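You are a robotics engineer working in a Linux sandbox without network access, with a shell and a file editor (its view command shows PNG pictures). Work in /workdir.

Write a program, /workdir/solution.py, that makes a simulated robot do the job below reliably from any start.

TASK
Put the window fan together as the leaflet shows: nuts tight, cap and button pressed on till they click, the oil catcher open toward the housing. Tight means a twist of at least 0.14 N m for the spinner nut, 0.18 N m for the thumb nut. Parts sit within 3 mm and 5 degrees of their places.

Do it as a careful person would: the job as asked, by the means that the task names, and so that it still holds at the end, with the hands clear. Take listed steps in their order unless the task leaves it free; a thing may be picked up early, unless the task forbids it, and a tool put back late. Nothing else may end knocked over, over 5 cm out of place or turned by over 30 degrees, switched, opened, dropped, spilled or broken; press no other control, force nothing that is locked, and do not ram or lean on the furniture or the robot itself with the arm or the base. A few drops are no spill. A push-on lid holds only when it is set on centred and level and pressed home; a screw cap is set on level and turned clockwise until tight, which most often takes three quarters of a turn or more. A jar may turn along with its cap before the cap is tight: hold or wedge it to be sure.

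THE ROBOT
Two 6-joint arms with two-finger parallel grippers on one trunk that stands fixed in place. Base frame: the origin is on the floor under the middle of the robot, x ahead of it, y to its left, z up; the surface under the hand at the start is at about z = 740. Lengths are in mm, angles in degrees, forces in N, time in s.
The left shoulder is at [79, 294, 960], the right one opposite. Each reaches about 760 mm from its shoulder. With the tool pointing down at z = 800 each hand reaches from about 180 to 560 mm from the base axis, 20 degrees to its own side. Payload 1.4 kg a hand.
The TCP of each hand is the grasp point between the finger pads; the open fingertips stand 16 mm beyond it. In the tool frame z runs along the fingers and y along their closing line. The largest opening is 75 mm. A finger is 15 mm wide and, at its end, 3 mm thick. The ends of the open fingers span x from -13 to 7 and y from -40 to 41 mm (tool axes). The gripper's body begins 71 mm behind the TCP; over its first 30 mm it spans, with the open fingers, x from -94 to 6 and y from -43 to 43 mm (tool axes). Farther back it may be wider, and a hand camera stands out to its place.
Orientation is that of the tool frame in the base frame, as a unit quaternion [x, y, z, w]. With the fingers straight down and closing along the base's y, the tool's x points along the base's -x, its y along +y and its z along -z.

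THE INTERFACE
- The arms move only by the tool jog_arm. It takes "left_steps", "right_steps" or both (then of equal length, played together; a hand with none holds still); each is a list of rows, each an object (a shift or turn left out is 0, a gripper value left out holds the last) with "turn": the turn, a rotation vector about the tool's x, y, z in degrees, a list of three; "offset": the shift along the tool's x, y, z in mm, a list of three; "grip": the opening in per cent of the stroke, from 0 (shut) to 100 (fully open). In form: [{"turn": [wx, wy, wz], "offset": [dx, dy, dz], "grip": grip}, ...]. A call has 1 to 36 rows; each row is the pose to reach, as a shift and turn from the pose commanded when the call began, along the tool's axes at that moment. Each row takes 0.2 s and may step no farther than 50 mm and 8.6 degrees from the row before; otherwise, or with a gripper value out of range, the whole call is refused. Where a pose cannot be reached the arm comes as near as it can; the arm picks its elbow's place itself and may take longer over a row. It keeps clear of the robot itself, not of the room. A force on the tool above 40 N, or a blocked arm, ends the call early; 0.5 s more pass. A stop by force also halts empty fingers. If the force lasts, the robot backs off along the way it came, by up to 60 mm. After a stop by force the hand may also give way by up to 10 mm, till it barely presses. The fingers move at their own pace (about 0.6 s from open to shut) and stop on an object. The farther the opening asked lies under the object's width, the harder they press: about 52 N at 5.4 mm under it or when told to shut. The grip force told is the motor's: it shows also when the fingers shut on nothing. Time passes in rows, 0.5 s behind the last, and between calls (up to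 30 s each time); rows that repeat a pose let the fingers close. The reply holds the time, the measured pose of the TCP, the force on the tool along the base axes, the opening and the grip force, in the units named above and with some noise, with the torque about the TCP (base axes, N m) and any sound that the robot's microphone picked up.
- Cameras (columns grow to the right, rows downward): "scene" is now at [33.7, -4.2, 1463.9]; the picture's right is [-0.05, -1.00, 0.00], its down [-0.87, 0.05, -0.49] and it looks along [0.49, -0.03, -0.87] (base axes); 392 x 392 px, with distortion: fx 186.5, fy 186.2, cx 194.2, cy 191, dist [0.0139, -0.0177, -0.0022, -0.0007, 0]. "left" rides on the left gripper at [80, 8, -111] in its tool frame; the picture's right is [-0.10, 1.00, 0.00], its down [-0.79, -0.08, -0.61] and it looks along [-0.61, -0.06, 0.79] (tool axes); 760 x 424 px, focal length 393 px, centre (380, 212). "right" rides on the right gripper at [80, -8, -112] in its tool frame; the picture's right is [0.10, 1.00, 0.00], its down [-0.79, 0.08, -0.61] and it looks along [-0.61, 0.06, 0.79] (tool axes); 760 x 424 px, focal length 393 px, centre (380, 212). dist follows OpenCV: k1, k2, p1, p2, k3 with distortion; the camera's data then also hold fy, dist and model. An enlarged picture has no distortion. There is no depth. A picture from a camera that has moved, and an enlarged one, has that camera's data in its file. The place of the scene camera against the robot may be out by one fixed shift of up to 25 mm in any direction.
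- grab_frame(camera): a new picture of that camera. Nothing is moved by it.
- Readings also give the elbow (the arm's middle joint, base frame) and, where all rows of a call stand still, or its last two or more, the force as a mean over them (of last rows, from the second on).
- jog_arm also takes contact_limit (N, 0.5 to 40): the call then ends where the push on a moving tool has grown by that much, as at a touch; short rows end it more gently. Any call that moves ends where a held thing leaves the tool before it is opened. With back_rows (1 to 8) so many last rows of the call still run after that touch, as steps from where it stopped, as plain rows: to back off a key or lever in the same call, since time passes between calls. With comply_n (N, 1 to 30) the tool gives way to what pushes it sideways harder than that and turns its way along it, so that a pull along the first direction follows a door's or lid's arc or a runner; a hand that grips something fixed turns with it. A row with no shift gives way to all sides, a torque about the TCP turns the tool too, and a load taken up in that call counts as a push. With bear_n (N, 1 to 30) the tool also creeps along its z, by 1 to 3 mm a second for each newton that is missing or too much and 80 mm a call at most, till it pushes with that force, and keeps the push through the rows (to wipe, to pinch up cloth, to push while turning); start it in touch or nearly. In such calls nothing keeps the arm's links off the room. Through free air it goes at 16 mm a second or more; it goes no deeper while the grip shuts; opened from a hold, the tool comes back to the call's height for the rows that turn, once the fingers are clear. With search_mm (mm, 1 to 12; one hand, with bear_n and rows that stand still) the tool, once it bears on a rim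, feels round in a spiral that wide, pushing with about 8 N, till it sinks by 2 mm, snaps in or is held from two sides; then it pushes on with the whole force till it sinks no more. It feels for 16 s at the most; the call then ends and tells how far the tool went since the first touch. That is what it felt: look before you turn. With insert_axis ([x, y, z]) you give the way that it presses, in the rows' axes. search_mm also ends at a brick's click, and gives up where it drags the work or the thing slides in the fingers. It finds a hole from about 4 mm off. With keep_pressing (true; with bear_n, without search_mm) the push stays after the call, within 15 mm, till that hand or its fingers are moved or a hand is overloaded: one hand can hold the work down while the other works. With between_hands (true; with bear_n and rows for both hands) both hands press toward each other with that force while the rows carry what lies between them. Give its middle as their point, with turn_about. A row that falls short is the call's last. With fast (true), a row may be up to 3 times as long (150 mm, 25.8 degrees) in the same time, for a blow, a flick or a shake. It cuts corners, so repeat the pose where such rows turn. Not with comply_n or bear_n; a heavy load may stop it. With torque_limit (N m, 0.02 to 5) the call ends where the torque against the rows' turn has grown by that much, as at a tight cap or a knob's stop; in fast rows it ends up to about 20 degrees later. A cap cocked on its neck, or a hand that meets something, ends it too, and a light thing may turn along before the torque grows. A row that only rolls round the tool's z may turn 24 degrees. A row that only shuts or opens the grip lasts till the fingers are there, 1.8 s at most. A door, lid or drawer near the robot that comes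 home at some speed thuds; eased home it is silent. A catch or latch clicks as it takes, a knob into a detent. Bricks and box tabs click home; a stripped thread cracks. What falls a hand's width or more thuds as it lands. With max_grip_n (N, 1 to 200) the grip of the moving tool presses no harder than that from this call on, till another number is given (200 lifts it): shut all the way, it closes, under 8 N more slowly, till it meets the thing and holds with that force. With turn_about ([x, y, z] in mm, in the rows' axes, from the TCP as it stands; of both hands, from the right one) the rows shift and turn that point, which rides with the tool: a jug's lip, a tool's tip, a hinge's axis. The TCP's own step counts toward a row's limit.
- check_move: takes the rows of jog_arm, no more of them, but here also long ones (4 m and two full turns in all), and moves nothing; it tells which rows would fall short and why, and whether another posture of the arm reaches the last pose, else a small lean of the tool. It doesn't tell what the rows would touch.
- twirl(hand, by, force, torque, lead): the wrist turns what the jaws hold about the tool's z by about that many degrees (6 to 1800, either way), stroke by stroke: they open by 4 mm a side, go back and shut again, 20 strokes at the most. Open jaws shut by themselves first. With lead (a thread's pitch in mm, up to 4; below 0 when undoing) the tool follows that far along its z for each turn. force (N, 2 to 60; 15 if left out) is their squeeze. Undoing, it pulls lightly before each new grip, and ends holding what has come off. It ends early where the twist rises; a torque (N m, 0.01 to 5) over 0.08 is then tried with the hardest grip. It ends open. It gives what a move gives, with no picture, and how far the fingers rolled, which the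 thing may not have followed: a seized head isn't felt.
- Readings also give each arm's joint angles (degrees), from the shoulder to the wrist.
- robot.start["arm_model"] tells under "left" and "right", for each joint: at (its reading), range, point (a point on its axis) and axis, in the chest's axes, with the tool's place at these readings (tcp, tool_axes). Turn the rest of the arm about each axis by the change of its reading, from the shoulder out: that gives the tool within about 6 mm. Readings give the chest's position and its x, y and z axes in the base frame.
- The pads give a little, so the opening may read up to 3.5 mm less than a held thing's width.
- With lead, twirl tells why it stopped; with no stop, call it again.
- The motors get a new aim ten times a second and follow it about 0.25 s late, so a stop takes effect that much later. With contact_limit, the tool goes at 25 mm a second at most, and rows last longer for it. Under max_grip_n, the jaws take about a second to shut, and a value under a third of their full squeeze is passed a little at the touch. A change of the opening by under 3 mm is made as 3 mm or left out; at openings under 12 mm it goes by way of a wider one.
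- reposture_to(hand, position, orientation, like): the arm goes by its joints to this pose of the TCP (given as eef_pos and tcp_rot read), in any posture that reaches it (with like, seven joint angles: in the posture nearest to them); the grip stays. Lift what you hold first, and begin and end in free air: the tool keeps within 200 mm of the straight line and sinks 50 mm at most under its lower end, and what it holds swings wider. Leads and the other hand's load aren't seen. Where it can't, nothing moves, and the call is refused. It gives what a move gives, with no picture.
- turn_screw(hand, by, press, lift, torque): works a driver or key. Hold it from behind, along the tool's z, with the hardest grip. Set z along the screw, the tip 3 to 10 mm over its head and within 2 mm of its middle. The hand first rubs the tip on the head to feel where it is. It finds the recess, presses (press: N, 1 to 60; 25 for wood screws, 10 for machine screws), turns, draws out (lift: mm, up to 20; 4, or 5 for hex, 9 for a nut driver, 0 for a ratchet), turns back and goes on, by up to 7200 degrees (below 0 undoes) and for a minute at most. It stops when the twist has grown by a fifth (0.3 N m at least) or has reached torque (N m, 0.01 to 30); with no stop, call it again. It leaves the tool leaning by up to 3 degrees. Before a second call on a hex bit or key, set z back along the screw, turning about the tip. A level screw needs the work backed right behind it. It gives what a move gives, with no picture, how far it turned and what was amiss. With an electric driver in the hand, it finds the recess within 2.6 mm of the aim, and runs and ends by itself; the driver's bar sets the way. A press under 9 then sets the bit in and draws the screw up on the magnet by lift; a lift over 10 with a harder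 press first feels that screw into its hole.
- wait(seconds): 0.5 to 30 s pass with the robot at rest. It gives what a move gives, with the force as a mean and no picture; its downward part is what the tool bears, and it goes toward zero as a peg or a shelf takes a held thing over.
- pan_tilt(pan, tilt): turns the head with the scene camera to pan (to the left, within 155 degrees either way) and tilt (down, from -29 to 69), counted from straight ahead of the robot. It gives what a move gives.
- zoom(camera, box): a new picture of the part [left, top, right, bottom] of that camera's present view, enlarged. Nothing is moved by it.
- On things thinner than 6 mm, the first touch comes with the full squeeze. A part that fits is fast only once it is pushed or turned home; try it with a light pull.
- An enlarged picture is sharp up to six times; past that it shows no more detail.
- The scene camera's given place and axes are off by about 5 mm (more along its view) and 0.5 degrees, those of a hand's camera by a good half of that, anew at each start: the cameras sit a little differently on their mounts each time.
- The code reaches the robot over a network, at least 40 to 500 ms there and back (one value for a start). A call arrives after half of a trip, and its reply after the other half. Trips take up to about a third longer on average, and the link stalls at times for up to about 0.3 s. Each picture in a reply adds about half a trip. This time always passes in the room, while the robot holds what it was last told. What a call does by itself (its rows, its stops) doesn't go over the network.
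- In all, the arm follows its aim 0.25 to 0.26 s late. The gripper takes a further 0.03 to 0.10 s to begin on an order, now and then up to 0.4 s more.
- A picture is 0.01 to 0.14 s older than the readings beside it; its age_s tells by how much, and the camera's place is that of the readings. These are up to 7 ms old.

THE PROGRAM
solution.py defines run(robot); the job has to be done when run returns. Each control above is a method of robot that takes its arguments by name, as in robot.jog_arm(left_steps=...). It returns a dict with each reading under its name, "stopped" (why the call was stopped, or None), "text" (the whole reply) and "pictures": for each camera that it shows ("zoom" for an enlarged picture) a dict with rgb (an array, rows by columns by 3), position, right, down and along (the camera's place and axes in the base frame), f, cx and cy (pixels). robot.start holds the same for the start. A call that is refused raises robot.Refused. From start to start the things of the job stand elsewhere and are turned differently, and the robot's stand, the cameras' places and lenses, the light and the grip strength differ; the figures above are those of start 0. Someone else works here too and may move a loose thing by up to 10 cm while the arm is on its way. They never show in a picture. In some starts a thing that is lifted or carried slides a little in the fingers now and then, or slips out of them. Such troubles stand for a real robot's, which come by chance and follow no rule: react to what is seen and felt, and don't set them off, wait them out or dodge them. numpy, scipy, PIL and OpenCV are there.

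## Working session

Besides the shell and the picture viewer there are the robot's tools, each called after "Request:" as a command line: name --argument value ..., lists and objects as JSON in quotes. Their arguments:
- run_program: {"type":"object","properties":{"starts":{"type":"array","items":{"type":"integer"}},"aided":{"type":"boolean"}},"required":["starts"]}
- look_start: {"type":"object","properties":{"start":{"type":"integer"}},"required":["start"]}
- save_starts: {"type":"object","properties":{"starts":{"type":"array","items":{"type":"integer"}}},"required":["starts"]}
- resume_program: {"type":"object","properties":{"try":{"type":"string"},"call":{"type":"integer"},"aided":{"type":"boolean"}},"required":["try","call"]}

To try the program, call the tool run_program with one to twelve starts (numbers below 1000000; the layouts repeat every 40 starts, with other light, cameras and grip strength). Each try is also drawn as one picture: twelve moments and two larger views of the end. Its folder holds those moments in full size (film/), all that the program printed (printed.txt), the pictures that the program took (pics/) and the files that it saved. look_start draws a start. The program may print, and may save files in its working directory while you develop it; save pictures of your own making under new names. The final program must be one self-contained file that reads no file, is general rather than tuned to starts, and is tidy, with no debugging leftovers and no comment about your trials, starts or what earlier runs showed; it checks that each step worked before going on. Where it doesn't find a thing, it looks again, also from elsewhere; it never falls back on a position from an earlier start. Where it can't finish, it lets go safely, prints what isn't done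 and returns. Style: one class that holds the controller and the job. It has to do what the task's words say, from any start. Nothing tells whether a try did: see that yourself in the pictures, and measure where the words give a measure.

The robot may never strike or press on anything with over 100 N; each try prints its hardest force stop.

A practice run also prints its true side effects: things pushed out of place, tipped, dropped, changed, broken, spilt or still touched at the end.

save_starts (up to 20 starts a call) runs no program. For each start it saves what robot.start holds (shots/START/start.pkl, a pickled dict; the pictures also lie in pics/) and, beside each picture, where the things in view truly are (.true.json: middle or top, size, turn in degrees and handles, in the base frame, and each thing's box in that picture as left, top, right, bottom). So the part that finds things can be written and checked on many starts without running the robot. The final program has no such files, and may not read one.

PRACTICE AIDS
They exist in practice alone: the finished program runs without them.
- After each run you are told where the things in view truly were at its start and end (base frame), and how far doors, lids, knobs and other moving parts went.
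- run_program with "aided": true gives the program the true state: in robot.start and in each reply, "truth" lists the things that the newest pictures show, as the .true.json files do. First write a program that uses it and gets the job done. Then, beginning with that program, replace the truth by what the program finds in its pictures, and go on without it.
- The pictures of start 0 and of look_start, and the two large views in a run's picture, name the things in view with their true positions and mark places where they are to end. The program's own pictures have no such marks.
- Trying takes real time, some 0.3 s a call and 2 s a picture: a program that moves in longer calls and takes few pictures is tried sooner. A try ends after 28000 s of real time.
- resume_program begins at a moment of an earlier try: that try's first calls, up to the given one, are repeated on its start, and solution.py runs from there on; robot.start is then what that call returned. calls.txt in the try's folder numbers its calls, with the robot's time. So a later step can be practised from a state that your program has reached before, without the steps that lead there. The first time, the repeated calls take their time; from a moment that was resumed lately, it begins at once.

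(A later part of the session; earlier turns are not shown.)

View /workdir/tmp/a.png

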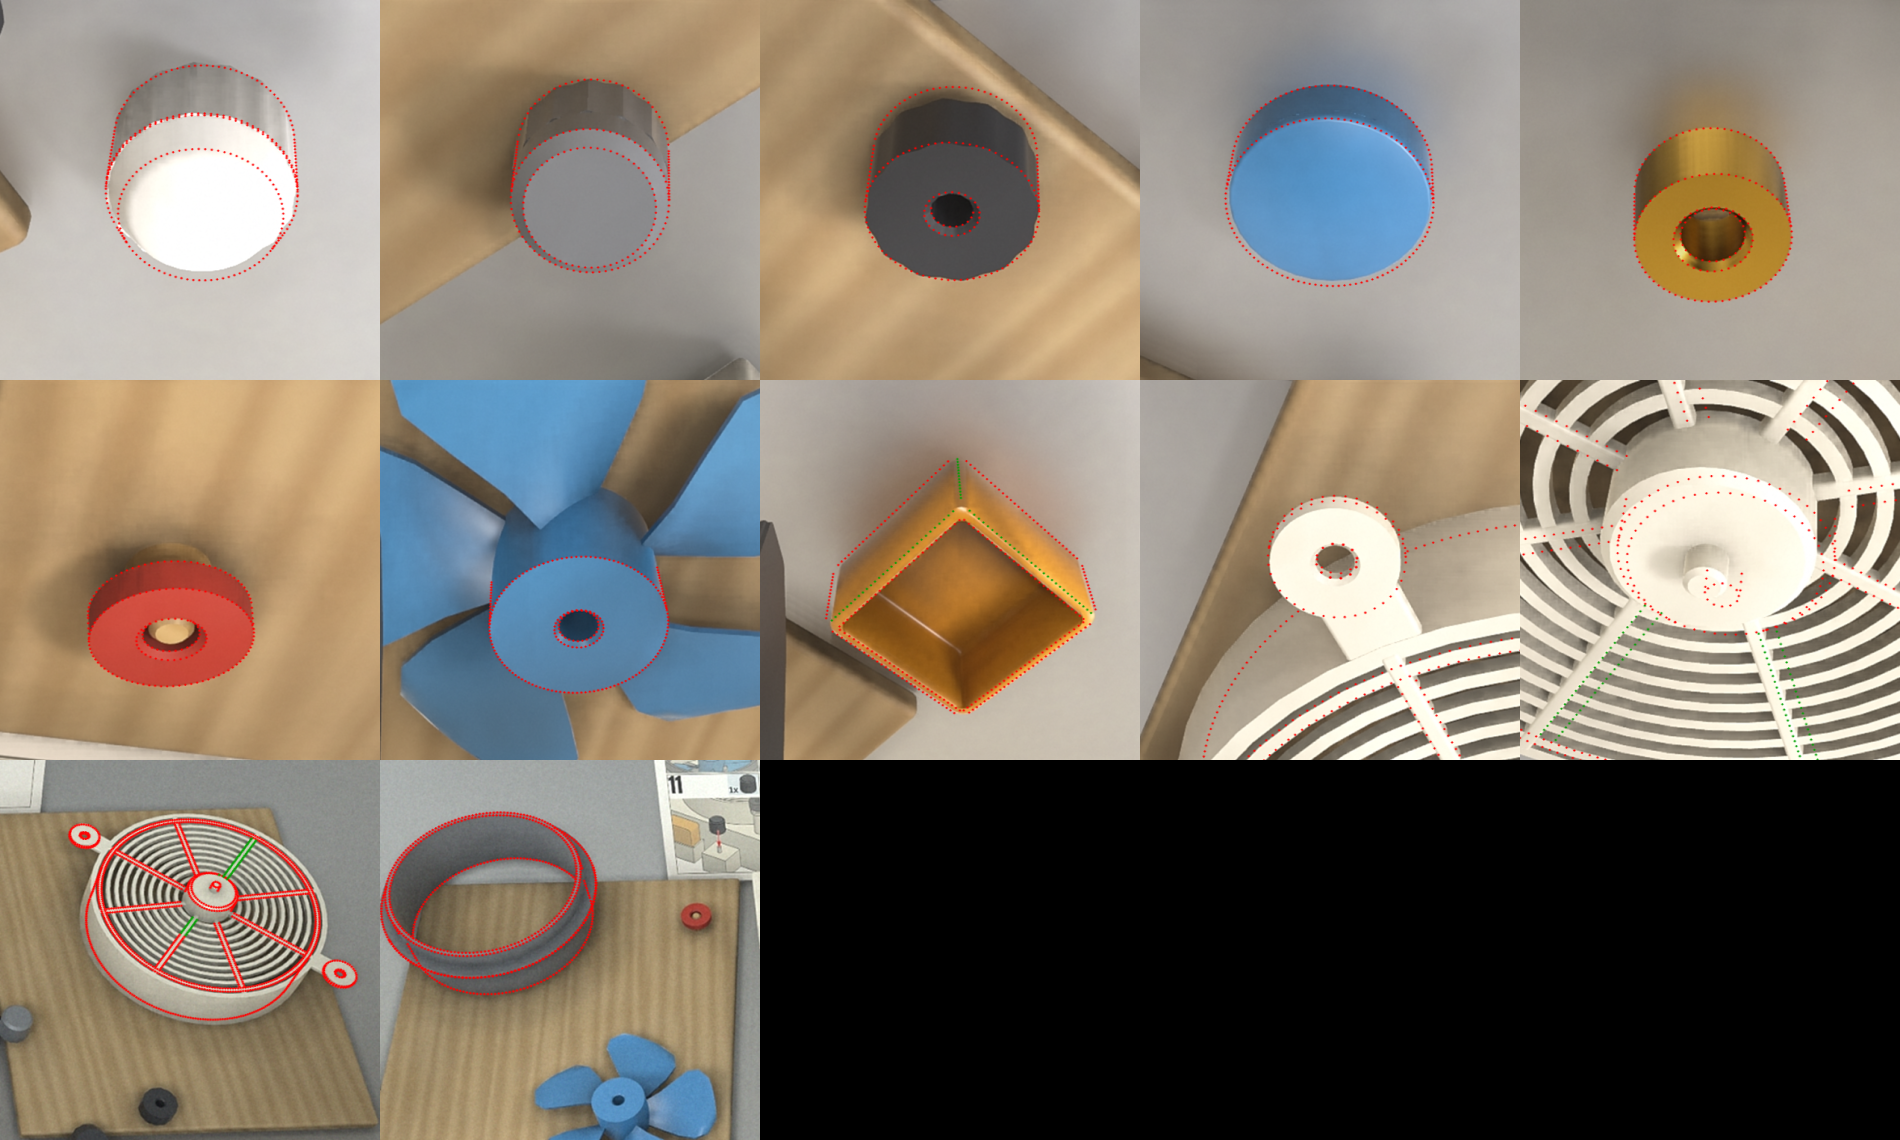

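```bash
cd /workdir; ls; wc -l src/* dev/* tools/*; cat src/a_geo.py src/b_shape.py
```

```text
dev
pics
runs
shots
solution.py
src
start0
tmp
tools
  126 src/a_geo.py
  152 src/b_shape.py
   30 dev/base0.py
   19 dev/base1.py
   39 dev/e1.py
   24 dev/e2.py
   37 dev/e3.py
   28 dev/e4.py
   19 dev/e5.py
   92 dev/vis0.py
    7 tools/f0.py
   27 tools/f1.py
   23 tools/f2.py
   22 tools/h1.py
   15 tools/h2.py
   11 tools/h3.py
   18 tools/k1.py
   24 tools/k2.py
   25 tools/k3.py
   21 tools/k4.py
   25 tools/k5.py
    9 tools/k6.py
   11 tools/lay.py
   11 tools/mont.py
   46 tools/p1.py
   23 tools/q1.py
  884 total
"""Puts the window fan together as its leaflet shows."""
import itertools

import cv2
import numpy as np
from scipy.spatial import ConvexHull
from scipy.spatial.transform import Rotation

# ---------------------------------------------------------------- poses (4 x 4, mm and degrees)

UP = np.array([0.0, 0.0, 1.0])


def unit(v):
    v = np.asarray(v, float)
    return v / np.maximum(np.linalg.norm(v, axis=-1, keepdims=True), 1e-9)


def pose(position=(0, 0, 0), axes=None):
    T = np.eye(4)
    T[:3, 3] = position
    if axes is not None:
        T[:3, :3] = axes
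    return T


def shift(x=0.0, y=0.0, z=0.0):
    return pose((x, y, z))


def turn(x=0.0, y=0.0, z=0.0):
    return pose(axes=cv2.Rodrigues(np.radians(np.array([x, y, z], float)))[0])


def inverse(T):
    return pose(-T[:3, :3].T @ T[:3, 3], T[:3, :3].T)


def carry(T, points):
    return np.asarray(points, float) @ T[:3, :3].T + T[:3, 3]


def from_six(v):
    """The pose of a shift and a rotation vector."""
    return pose(v[:3], turn(*v[3:])[:3, :3])


def to_six(T):
    return np.r_[T[:3, 3], Rotation.from_matrix(T[:3, :3]).as_rotvec(degrees=True)]


def heading(v):
    return np.degrees(np.arctan2(v[1], v[0]))


def angle(a, b):
    return np.degrees(np.arccos(np.clip(unit(a) @ unit(b), -1, 1)))


def wrap(a, period=360.0):
    return (a + period / 2) % period - period / 2


def swing(a, b):
    """The shortest turn that takes direction a to direction b."""
    axis = np.cross(a, b)
    if np.linalg.norm(axis) < 1e-9:
        axis = np.cross(a, (0.6, 0.8, 0.01))
    return turn(*unit(axis) * angle(a, b))


def about(point, T):
    """The turn T, made about a point."""
    return pose(point) @ T @ pose(-np.asarray(point, float))


def between(A, B, part):
    return A @ from_six(to_six(inverse(A) @ B) * part)


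# ---------------------------------------------------------------- the arms' geometry

SIDE = {"left": 1.0, "right": -1.0}
JOINT_LOW = np.array([-140.0, -88.0, 14.0, -88.0, -88.0, -118.0])
JOINT_HIGH = np.array([140.0, 118.0, 175.0, 88.0, 88.0, 118.0])
UPPER_ARM, FOREARM, FOREARM_CRANK, WRIST_LINK = 264.0, 245.0, 60.0, 73.9
TCP_FROM_WRIST = np.array([44.0, 0.0, 166.3])
JOINT_AXES = (2, 1, 1, 1, 0, 2)
LINKS = ((20.0, 0, 0), (0, 0, UPPER_ARM), (-FOREARM_CRANK, 0, FOREARM), (0, 0, WRIST_LINK), (0, 0, 0), TCP_FROM_WRIST)


def arm_base(hand):
    return np.array([60.0, 300.0 * SIDE[hand], 960.0])


def arm_frames(hand, joints):
    """The frames of the six joints and, last, of the tool."""
    T, frames = pose(arm_base(hand)), []
    for value, axis, link in zip(joints, JOINT_AXES, LINKS):
        T = T @ turn(*np.eye(3)[axis] * value)
        frames.append(T)
        T = T @ pose(link)
    return frames + [T]


def arm_joints(hand, T):
    """The joint angles for tool poses (... x 4 x 4), and the degrees left to the nearest limit."""
    R = T[..., :3, :3]
    wrist = T[..., :3, 3] - R @ TCP_FROM_WRIST - arm_base(hand)
    pan = np.arctan2(wrist[..., 1], wrist[..., 0])
    out = np.cos(pan)[..., None] * R[..., 0, :] + np.sin(pan)[..., None] * R[..., 1, :]
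    across = np.cos(pan)[..., None] * R[..., 1, :] - np.sin(pan)[..., None] * R[..., 0, :]
    pitch = np.arctan2(out[..., 2], R[..., 2, 2]) % (2 * np.pi)
    yaw = -np.arcsin(np.clip(across[..., 2], -1, 1))
    roll = np.arctan2(across[..., 0], across[..., 1])
    reach = np.hypot(wrist[..., 0], wrist[..., 1]) - LINKS[0][0] - WRIST_LINK * np.sin(pitch)
    rise = wrist[..., 2] - WRIST_LINK * np.cos(pitch)
    fore = np.hypot(FOREARM, FOREARM_CRANK)
    cosine = (reach ** 2 + rise ** 2 - UPPER_ARM ** 2 - fore ** 2) / (2 * UPPER_ARM * fore)
    bend = np.arccos(np.clip(cosine, -1, 1))
    shoulder = np.arctan2(reach, rise) - np.arctan2(fore * np.sin(bend), UPPER_ARM + fore * np.cos(bend))
    elbow = bend + np.arctan2(FOREARM_CRANK, FOREARM)
    joints = np.degrees(np.stack([pan, shoulder, elbow, pitch - shoulder - elbow, yaw, roll], -1))
    spare = np.minimum(joints - JOINT_LOW, JOINT_HIGH - joints).min(-1)
    return joints, spare - 100 * np.maximum(cosine - 1, 0)


# ---------------------------------------------------------------- shapes


def hull(points, grow=0.0):
    """The half-spaces of the convex hull of some points."""
    planes = np.unique(ConvexHull(np.asarray(points, float)).equations.round(5), axis=0)
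    planes[:, 3] -= grow
    return planes


def rim_points(radius, z, count=24):
    a = np.arange(count) * 2 * np.pi / count
    return np.c_[radius * np.cos(a), radius * np.sin(a), np.full(count, float(z))]


def corners(low, high):
    return np.array(list(itertools.product(*zip(low, high))), float)


class Solid:
    """A convex body, perhaps with a convex hollow. It is kept a little small, not to hide its own edges."""

    def __init__(self, points, hollow=None, shrink=0.4):
        self.points = np.asarray(points, float)
        self.planes = hull(points, -shrink)
        self.hollow = None if hollow is None else hull(hollow, shrink)
        self.middle = (self.points.min(0) + self.points.max(0)) / 2
        self.radius = np.linalg.norm(self.points - self.middle, axis=1).max()

    @staticmethod
    def _span(planes, eye, rays):
        start = planes[:, :3] @ eye + planes[:, 3]
        slope = rays @ planes[:, :3].T
        t = -start / np.where(np.abs(slope) < 1e-9, 1e-9, slope)
        return np.where(slope <= -1e-9, t, 0).max(1).clip(0, 1), np.where(slope > -1e-9, t, 1).min(1).clip(0, 1)

    def hides(self, eye, points):
        rays = points - eye
        hidden = np.linalg.norm(np.cross(unit(rays), self.middle - eye), axis=1) < self.radius
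        if hidden.any():
            rays = rays[hidden]
            first, last = self._span(self.planes, eye, rays)
            hit = first < last
            if self.hollow is not None:
                a, b = self._span(self.hollow, eye, rays)
                hit &= (a > first) | (b < last)
            hidden[hidden] = hit
        return hidden

    def gap(self, points):
        """About how far points lie outside the body."""
        gap = (points @ self.planes[:, :3].T + self.planes[:, 3]).max(-1)
        if self.hollow is not None:
            gap = np.maximum(gap, -(points @ self.hollow[:, :3].T + self.hollow[:, 3]).max(-1))
        return gap


class Shape:
    """The edges of a rigid thing, as samples, and the solids that it is made of.

    A row of `edges` holds a point, its tangent, the normals of its two faces, its rounding and its weight.
    A row of `limbs` holds a point on an axis along z, the radius and the normal's slope there, and its weight.
    """

    def __init__(self, spacing):
        self.spacing = spacing
        self.edges, self.limbs, self.solids = np.zeros((0, 14)), np.zeros((0, 6)), []

    def _samples(self, a, b):
        count = max(1, int(np.linalg.norm(np.subtract(b, a)) / self.spacing + 0.37))
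        return np.add(a, np.outer((np.arange(count) + 0.5) / count, np.subtract(b, a)))

    def _add(self, points, tangent, one, other, rounding, weight):
        tangent, one, other = (np.broadcast_to(v, points.shape) for v in (tangent, one, other))
        core = points - rounding * (one + other) / (1 + (one * other).sum(1, keepdims=True))
        rows = np.c_[core, tangent, one, other, np.tile((rounding, weight), (len(points), 1))]
        self.edges = np.r_[self.edges, rows]

    def line(self, a, b, one=UP, other=UP, rounding=0.0, weight=1.0):
        self._add(self._samples(a, b), unit(np.subtract(b, a)), one, other, rounding, weight)

    def box(self, low, high, rounding=0.0, hollow=None, foot=1.0):
        """A box; `hollow` is the low and high corner of a recess in its top, `foot` the weight of its lowest edges."""
        bounds = np.array([low, high], float)
        for along, i, j in itertools.product(range(3), (0, 1), (0, 1)):
            u, v = (along + 1) % 3, (along + 2) % 3
            ends = bounds + np.outer((rounding, -rounding), np.eye(3)[along])
            ends[:, u], ends[:, v] = bounds[i, u], bounds[j, v]
            weight = foot if ends[1, 2] == bounds[0, 2] else 1.0
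            self.line(*ends, np.eye(3)[u] * (2 * i - 1), np.eye(3)[v] * (2 * j - 1), rounding, weight)
        if hollow is not None:
            for along, i in itertools.product((0, 1), (0, 1)):
                ends = np.array(hollow, float)
                ends[:, 1 - along], ends[:, 2] = ends[i, 1 - along], high[2]
                self.line(*ends, UP, np.eye(3)[1 - along] * (1 - 2 * i))
        self.solids.append(Solid(corners(low, high), hollow and corners(*hollow), 0.3 + 0.3 * rounding))

    def lathe(self, profile, at=(0.0, 0.0), bore=None, solid=True):
        """A round body. The profile runs from its foot outward, up and inward: (radius, z[, rounding[, weight]])."""
        at = np.r_[at, 0.0]
        rows = np.array([tuple(p) + (0.0, 1.0)[len(p) - 2:] for p in profile])
        runs = unit(np.diff(rows[:, :2], axis=0))
        normals = np.c_[runs[:, 1], -runs[:, 0]]
        for (radius, z, rounding, weight), one, other in zip(rows[1:-1], normals, normals[1:]):
            out = rim_points(1.0, 0.0, max(12, int(2 * np.pi * radius / self.spacing)))
            if weight:
                self._add(at + radius * out + z * UP, np.cross(UP, out), one[0] * out + one[1] * UP,
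                          other[0] * out + other[1] * UP, rounding, weight)
        for a, b, run, normal in zip(rows, rows[1:], runs, normals):
            if normal[0] > 0.5:
                for radius, z in self._samples(a[:2] + a[2] * run, b[:2] - b[2] * run):
                    self.limbs = np.r_[self.limbs, [[at[0], at[1], z, radius, normal[1] / normal[0], 1.0]]]
        if solid:
            body = np.concatenate([at + rim_points(r - 0.3 * k, z, 32) for r, z, k, _ in rows])
            hollow = bore and np.r_[at + rim_points(bore[0] * 1.005, bore[1], 32), at + rim_points(bore[0] * 1.005, 500, 32)]
            self.solids.append(Solid(body, hollow, 0.3 + 0.2 * rows[:, 2].max()))

    def outline(self, eye):
        """What shows from `eye`: points, tangents, outward normals (zero inside the outline) and weights."""
        core, tangent, one, other = (self.edges[:, k:k + 3] for k in (0, 3, 6, 9))
        rounding, weight = self.edges[:, 12:13], self.edges[:, 13]
        middle = unit(one + other)
        sight = eye - core
        facing = ((sight * one).sum(1) > rounding[:, 0]).astype(int) + ((sight * other).sum(1) > rounding[:, 0])
        out = unit(np.cross(tangent, sight))
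        out *= np.sign((out * middle).sum(1, keepdims=True))
        border = (facing == 1)[:, None]
        points = core + rounding * np.where(border, out, middle)
        weight = weight * (facing > 0) / np.where(border, 1.0, 1.0 + 2 * rounding ** 2)[:, 0]
        found = [(points, tangent, out * border, weight)]
        if len(self.limbs):
            axis, radius, slope, weight = self.limbs[:, :3], self.limbs[:, 3], self.limbs[:, 4], self.limbs[:, 5]
            sight = eye - axis
            cosine = (radius - slope * sight[:, 2]) / np.maximum(np.hypot(sight[:, 0], sight[:, 1]), 1e-6)
            for side in (-1, 1):
                a = np.arctan2(sight[:, 1], sight[:, 0]) + side * np.arccos(cosine.clip(-1, 1))
                out = np.c_[np.cos(a), np.sin(a), np.zeros(len(a))]
                tangent = unit(UP - slope[:, None] * out)
                found.append((axis + radius[:, None] * out, tangent, out, weight * (np.abs(cosine) < 1)))
        points, tangent, out, weight = (np.concatenate(column) for column in zip(*found))
        weight = weight * np.linalg.norm(np.cross(tangent, unit(points - eye)), axis=1)
        keep = weight > 0.02
        keep[keep] = ~self.hides(eye, points[keep])
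        return points[keep], tangent[keep], out[keep], weight[keep]

    def hides(self, eye, points):
        hidden = np.zeros(len(points), bool)
        for solid in self.solids:
            hidden |= solid.hides(eye, points)
        return hidden
```

```bash
cd /workdir; cat dev/base0.py dev/base1.py dev/vis0.py
```

```text
import numpy as np, pickle, time
from scipy.spatial.transform import Rotation as Rot
np.set_printoptions(precision=2,suppress=True,linewidth=200)
def down(yaw=0,tilt=0,roll=0):
    """tool down; tilt: fingers lean outward along azimuth yaw; roll about the tool's z"""
    return (Rot.from_euler('z',yaw,degrees=True)*Rot.from_euler('y',180-tilt,degrees=True)*Rot.from_euler('z',roll,degrees=True)).as_matrix()
class B:
    def __init__(s,robot):
        s.robot=robot; s.r=dict(robot.start); s.log=[('start',{},s.strip(robot.start))]; s.n=0
    def strip(s,r):
        r=dict(r); r['pictures']={k:{a:b for a,b in v.items() if a!='rgb'} for k,v in r.get('pictures',{}).items()}
        return r
    def call(s,name,**kw):
        r=getattr(s.robot,name)(**kw); s.n+=1
        s.log.append((name,kw,s.strip(r))); s.r.update(r)
        return r
    def save(s): pickle.dump(s.log,open('log.pkl','wb'))
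    def pose(s,h): return np.array(s.r[h+'_eef_pos']),Rot.from_quat(s.r[h+'_tcp_rot']).as_matrix()
    def extra(s,r): return [l for l in r['text'].split('\n') if l.split(':')[0] not in s.robot.start]
    def goto(s,h,p,R=None,grip=None,step=45,hold=0,**kw):
        p0,R0=s.pose(h)
        if R is None: R=R0
        d=R0.T@(np.array(p,float)-p0); w=Rot.from_matrix(R0.T@R).as_rotvec(degrees=True)
        n=int(max(1,np.ceil(np.linalg.norm(d)/step),np.ceil(np.linalg.norm(w)/8)))
        rows=[dict(offset=(d*min(k,n)/n).tolist(),turn=(w*min(k,n)/n).tolist()) for k in range(1,n+1+hold)]
        if grip is not None: rows[0]['grip']=grip
        r=s.call('jog_arm',**{h+'_steps':rows},**kw)
        p1,R1=s.pose(h)
        print(s.n,h,'->',np.array(p,float),'err',p1-p,Rot.from_matrix(R1@R.T).as_rotvec(degrees=True),'F',r[h+'_contact_force'],r['stopped'],s.extra(r),list(r['pictures']))
        return r
class C(B):
    def __init__(s,robot):
        B.__init__(s,robot); s.cmd={h:s.rd(h) for h in SIDE}; s.f=open('dbg.txt','w')
    def p(s,*a): print(*a,file=s.f); s.f.flush()
    def rd(s,h): return pose(*s.pose(h))
    def play(s,h,poses,grip=None,**kw):
        rows=[]
        for T in poses:
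            x=to_six(inverse(s.cmd[h])@T); rows.append(dict(offset=x[:3].tolist(),turn=x[3:].tolist()))
        if grip is not None: rows[0]['grip']=grip
        r=s.call('jog_arm',**{h+'_steps':rows},**kw); s.cmd[h]=poses[-1]; s.log[-1][2]['cmd']=poses[-1]
        if r['stopped']: s.p('STOP',r['stopped'],s.extra(r))
        return r
    def go(s,h,T,step=30,hold=0,**kw):
        x=to_six(inverse(s.cmd[h])@T); n=int(max(1,np.ceil(np.linalg.norm(x[:3])/step),np.ceil(np.linalg.norm(x[3:])/8)))
        return s.play(h,[between(s.cmd[h],T,k/n) for k in range(1,n+1)]+[T]*hold,**kw)
    def q(s,h): return arm_joints(h,s.rd(h))[0]
    def st(s,h,tag=''):
        s.p(s.n,tag,s.rd(h)[:3,3],'dq',arm_joints(h,s.cmd[h])[0]-s.q(h),'F',s.r.get(h+'_mean force'),s.r[h+'_wrist_torque'],s.r[h+'_grip_width'],s.r[h+'_grasp_force'])
import sys,json,glob,pickle
exec(open('/workdir/src/a_geo.py').read()); exec(open('/workdir/src/b_shape.py').read())
from PIL import Image
np.set_printoptions(precision=2,suppress=True,linewidth=200)
class View:
    def __init__(s,f):
        j=json.load(open(f[:-4]+'.json')); s.rgb=np.array(Image.open(f).convert('RGB')); s.name=f
        A=np.array([j['right'],j['down'],j['along']]).T; u,_,v=np.linalg.svd(A)
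        s.T=pose(j['position'],u@v); s.f=j['f']; s.c=np.array([j['cx'],j['cy']])-0.5
        s.mask=None
    def prep(s):
        im=cv2.GaussianBlur(s.rgb.astype(np.float32),(0,0),0.9)
        s.im=im@np.array([[.33,.34,.33],[.6,-.6,0],[.3,.3,-.6]],np.float32).T
    def project(s,P): return P[...,:2]/np.maximum(P[...,2:],1)*s.f+s.c
def terms(v,shape,T,reach,K=4):
    P,t,out,w=shape.outline(inverse(T)[:3,3])
    Q=carry(T,P); uv=v.project(Q); h,wd=v.rgb.shape[:2]
    ok=(Q[:,2]>20)&(uv>3).all(1)&(uv<[wd-4,h-4]).all(1)
    if v.mask is not None: ok[ok]=~v.mask[uv[ok,1].astype(int),uv[ok,0].astype(int)]
    P,t,out,w,Q,uv=(a[ok] for a in (P,t,out,w,Q,uv))
    if len(P)<5: return None
    d=unit(v.project(Q+0.1*t@T[:3,:3].T)-uv); n=np.c_[-d[:,1],d[:,0]]
    g=np.c_[n,-(n*Q[:,:2]).sum(1)/Q[:,2]]*(v.f/Q[:,2:])@T[:3,:3]
    J=np.c_[g,np.radians(np.cross(P,g))]
    st=np.arange(-reach-2,reach+3)
    xy=(uv[:,None,None]+st[None,:,None,None]*n[:,None,None]+np.array([-1.5,0,1.5])[None,None,:,None]*d[:,None,None]).astype(np.float32).reshape(len(P),-1,2)
    pr=cv2.remap(v.im,xy,None,cv2.INTER_LINEAR,borderMode=cv2.BORDER_REPLICATE).reshape(len(P),len(st),3,3).mean(2)
    m=np.linalg.norm(pr[:,2:]-pr[:,:-2],axis=2)/2
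    a,b,c=m[:,:-2],m[:,1:-1],m[:,2:]
    pk=np.where((b>=a)&(b>c),b,0); off=st[2:-2]+0.5*(a-c)/np.minimum(a-2*b+c,-1e-6)
    i=np.argsort(-pk,1)[:,:K]
    return dict(P=P,uv=uv,n=n,J=J,g=g,w=w,off=np.take_along_axis(off,i,1),s=np.take_along_axis(pk,i,1),out=out)
def choose(t,moved,sig):
    r=t['off']-moved[:,None]; s=t['s']; q=np.where(s>1.2,s/(s+5),0)
    sc=q*np.exp(-0.5*(r/sig)**2); i=sc.argmax(1)[:,None]
    g=lambda a:np.take_along_axis(a,i,1)[:,0]
    return g(t['off']),g(sc)*t['w'],g(r)
def coarse(v,shape,T,rad):
    gx=cv2.Sobel(v.im,cv2.CV_32F,1,0,scale=1/8);gy=cv2.Sobel(v.im,cv2.CV_32F,0,1,scale=1/8)
    xx,yy,xy=(gx*gx).sum(2),(gy*gy).sum(2),(gx*gy).sum(2); m=np.sqrt(xx+yy)+1e-6
    k=(m/(m+4))/m**2; F=cv2.GaussianBlur(np.dstack([(xx-yy)*k,2*xy*k]),(0,0),2.5)
    F=np.pad(F,((rad,rad+1),(rad,rad+1),(0,0))); best=(-1e9,)
    for roll in (-4,-2,0,2,4):
      for sc in (0.97,1,1.03):
        T1=turn(*unit(T[:3,3])*roll)@T; T1[:3,3]*=sc; t=terms(v,shape,T1,1); S=0
        for (x,y),n,w in list(zip(t['uv'].round().astype(int),t['n'],t['w']))[::2]:
            S=S+F[y:y+2*rad+1:2,x:x+2*rad+1:2]@np.float32([w*(n[0]**2-n[1]**2),w*2*n[0]*n[1]])
        S=S/t['w'][::2].sum(); iy,ix=np.unravel_index(S.argmax(),S.shape)
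        if S.max()>best[0]:
            c=t['uv'].mean(0); best=(S.max(),swing(np.r_[c-v.c,v.f],np.r_[c+[2*ix-rad,2*iy-rad]-v.c,v.f])@T1)
    return best[1]
def pri(v,T,prior=(30,30,30,5,5,5)):
    if hasattr(v,'anchor'): return np.diag(10/np.square(v.anchor[1])),to_six(inverse(T)@v.anchor[0])
    return np.diag(1/np.square(prior)),np.zeros(6)
def register(v,shape,T,sched=(12,8,5,3,3),prior=(30,30,30,5,5,5)):
    for reach in sched:
        t=terms(v,shape,T,reach); x=np.zeros(6)
        for sig in np.geomspace(reach/2,max(reach/5,.8),6):
            o,w,r=choose(t,t['J']@x,sig)
            H=(t['J']*w[:,None]).T@t['J']
            Pi,x0=pri(v,T,prior); x=np.linalg.solve(H+sig**2*Pi,t['J'].T@(w*o)+sig**2*Pi@x0)
        T=T@from_six(x)
    good=(np.abs(r)<1.2)&(w>0)
    return T,H,(t['w']*good).sum()/t['w'].sum()
def draw(v,items,sc=2,box=None):
    im=cv2.resize(v.rgb,None,fx=sc,fy=sc,interpolation=cv2.INTER_CUBIC)
    for shape,T in items:
        P,_,_,w=shape.outline(inverse(T)[:3,3])
        for u,k in zip((v.project(carry(T,P))+.5)*sc-.5,w): cv2.circle(im,(int(np.clip(u[0],-9e3,9e3)*16),int(np.clip(u[1],-9e3,9e3)*16)),14,(255,0,0) if k>.3 else (0,160,0),-1,cv2.LINE_AA,4)
    return im if box is None else im[int(box[1]*sc):int(box[3]*sc),int(box[0]*sc):int(box[2]*sc)]
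def finger_mask(views):
    m=np.max([cv2.GaussianBlur(v.rgb.max(2),(0,0),1) for v in views],0)<135
    return cv2.dilate(m.astype(np.uint8),np.ones((9,9)))>0
def bundle(views,Ts,make,D,free,iters=4,reach=4):
    """fit dims D[free] and poses"""
    for it in range(iters):
        S=make(D); Sd=[make({**D,k:D[k]+1e-3}) for k in free]; A=np.eye(len(free))*2.; b=np.zeros(len(free)); qs=[]
        for i,v in enumerate(views):
            v.prep(); Ts[i],H,q=register(v,S,Ts[i],(reach,3)); qs.append(q)
            t=terms(v,S,Ts[i],reach); o,w,r=choose(t,np.zeros(len(t['w'])),reach/3); eye=inverse(Ts[i])[:3,3]
            from scipy.spatial import cKDTree
            Jd=[]
            for s in Sd:
                s.solids=[]; P=s.outline(eye)[0]; dd,j=cKDTree(P).query(t['P']); Jd.append(np.where(dd<0.01,((P[j]-t['P'])*t['g']).sum(1)/1e-3,0))
            Jd=np.array(Jd).T; J=t['J']; Hi=np.linalg.inv((J*w[:,None]).T@J+pri(v,Ts[i])[0]*.64); C=(Jd*w[:,None]).T@J
            A+=(Jd*w[:,None]).T@Jd-C@Hi@C.T; b+=Jd.T@(w*o)-C@Hi@(J.T@(w*o)+.64*pri(v,Ts[i])[0]@pri(v,Ts[i])[1]); v.im=None
        x=np.linalg.solve(A,b)*1.1
        for k,dx in zip(free,x): D[k]+=dx
        print('q',np.mean(qs).round(3),np.min(qs).round(2),'step',np.abs(x).max().round(2))
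    print({k:round(float(x),2) for k,x in D.items()})

MOUNT={'left':from_six([80.043, 7.837, -111.769, -28.408, -31.356, 91.723]),'right':from_six([79.978, -7.769, -111.949, -30.552, -27.691, 81.102])}
```

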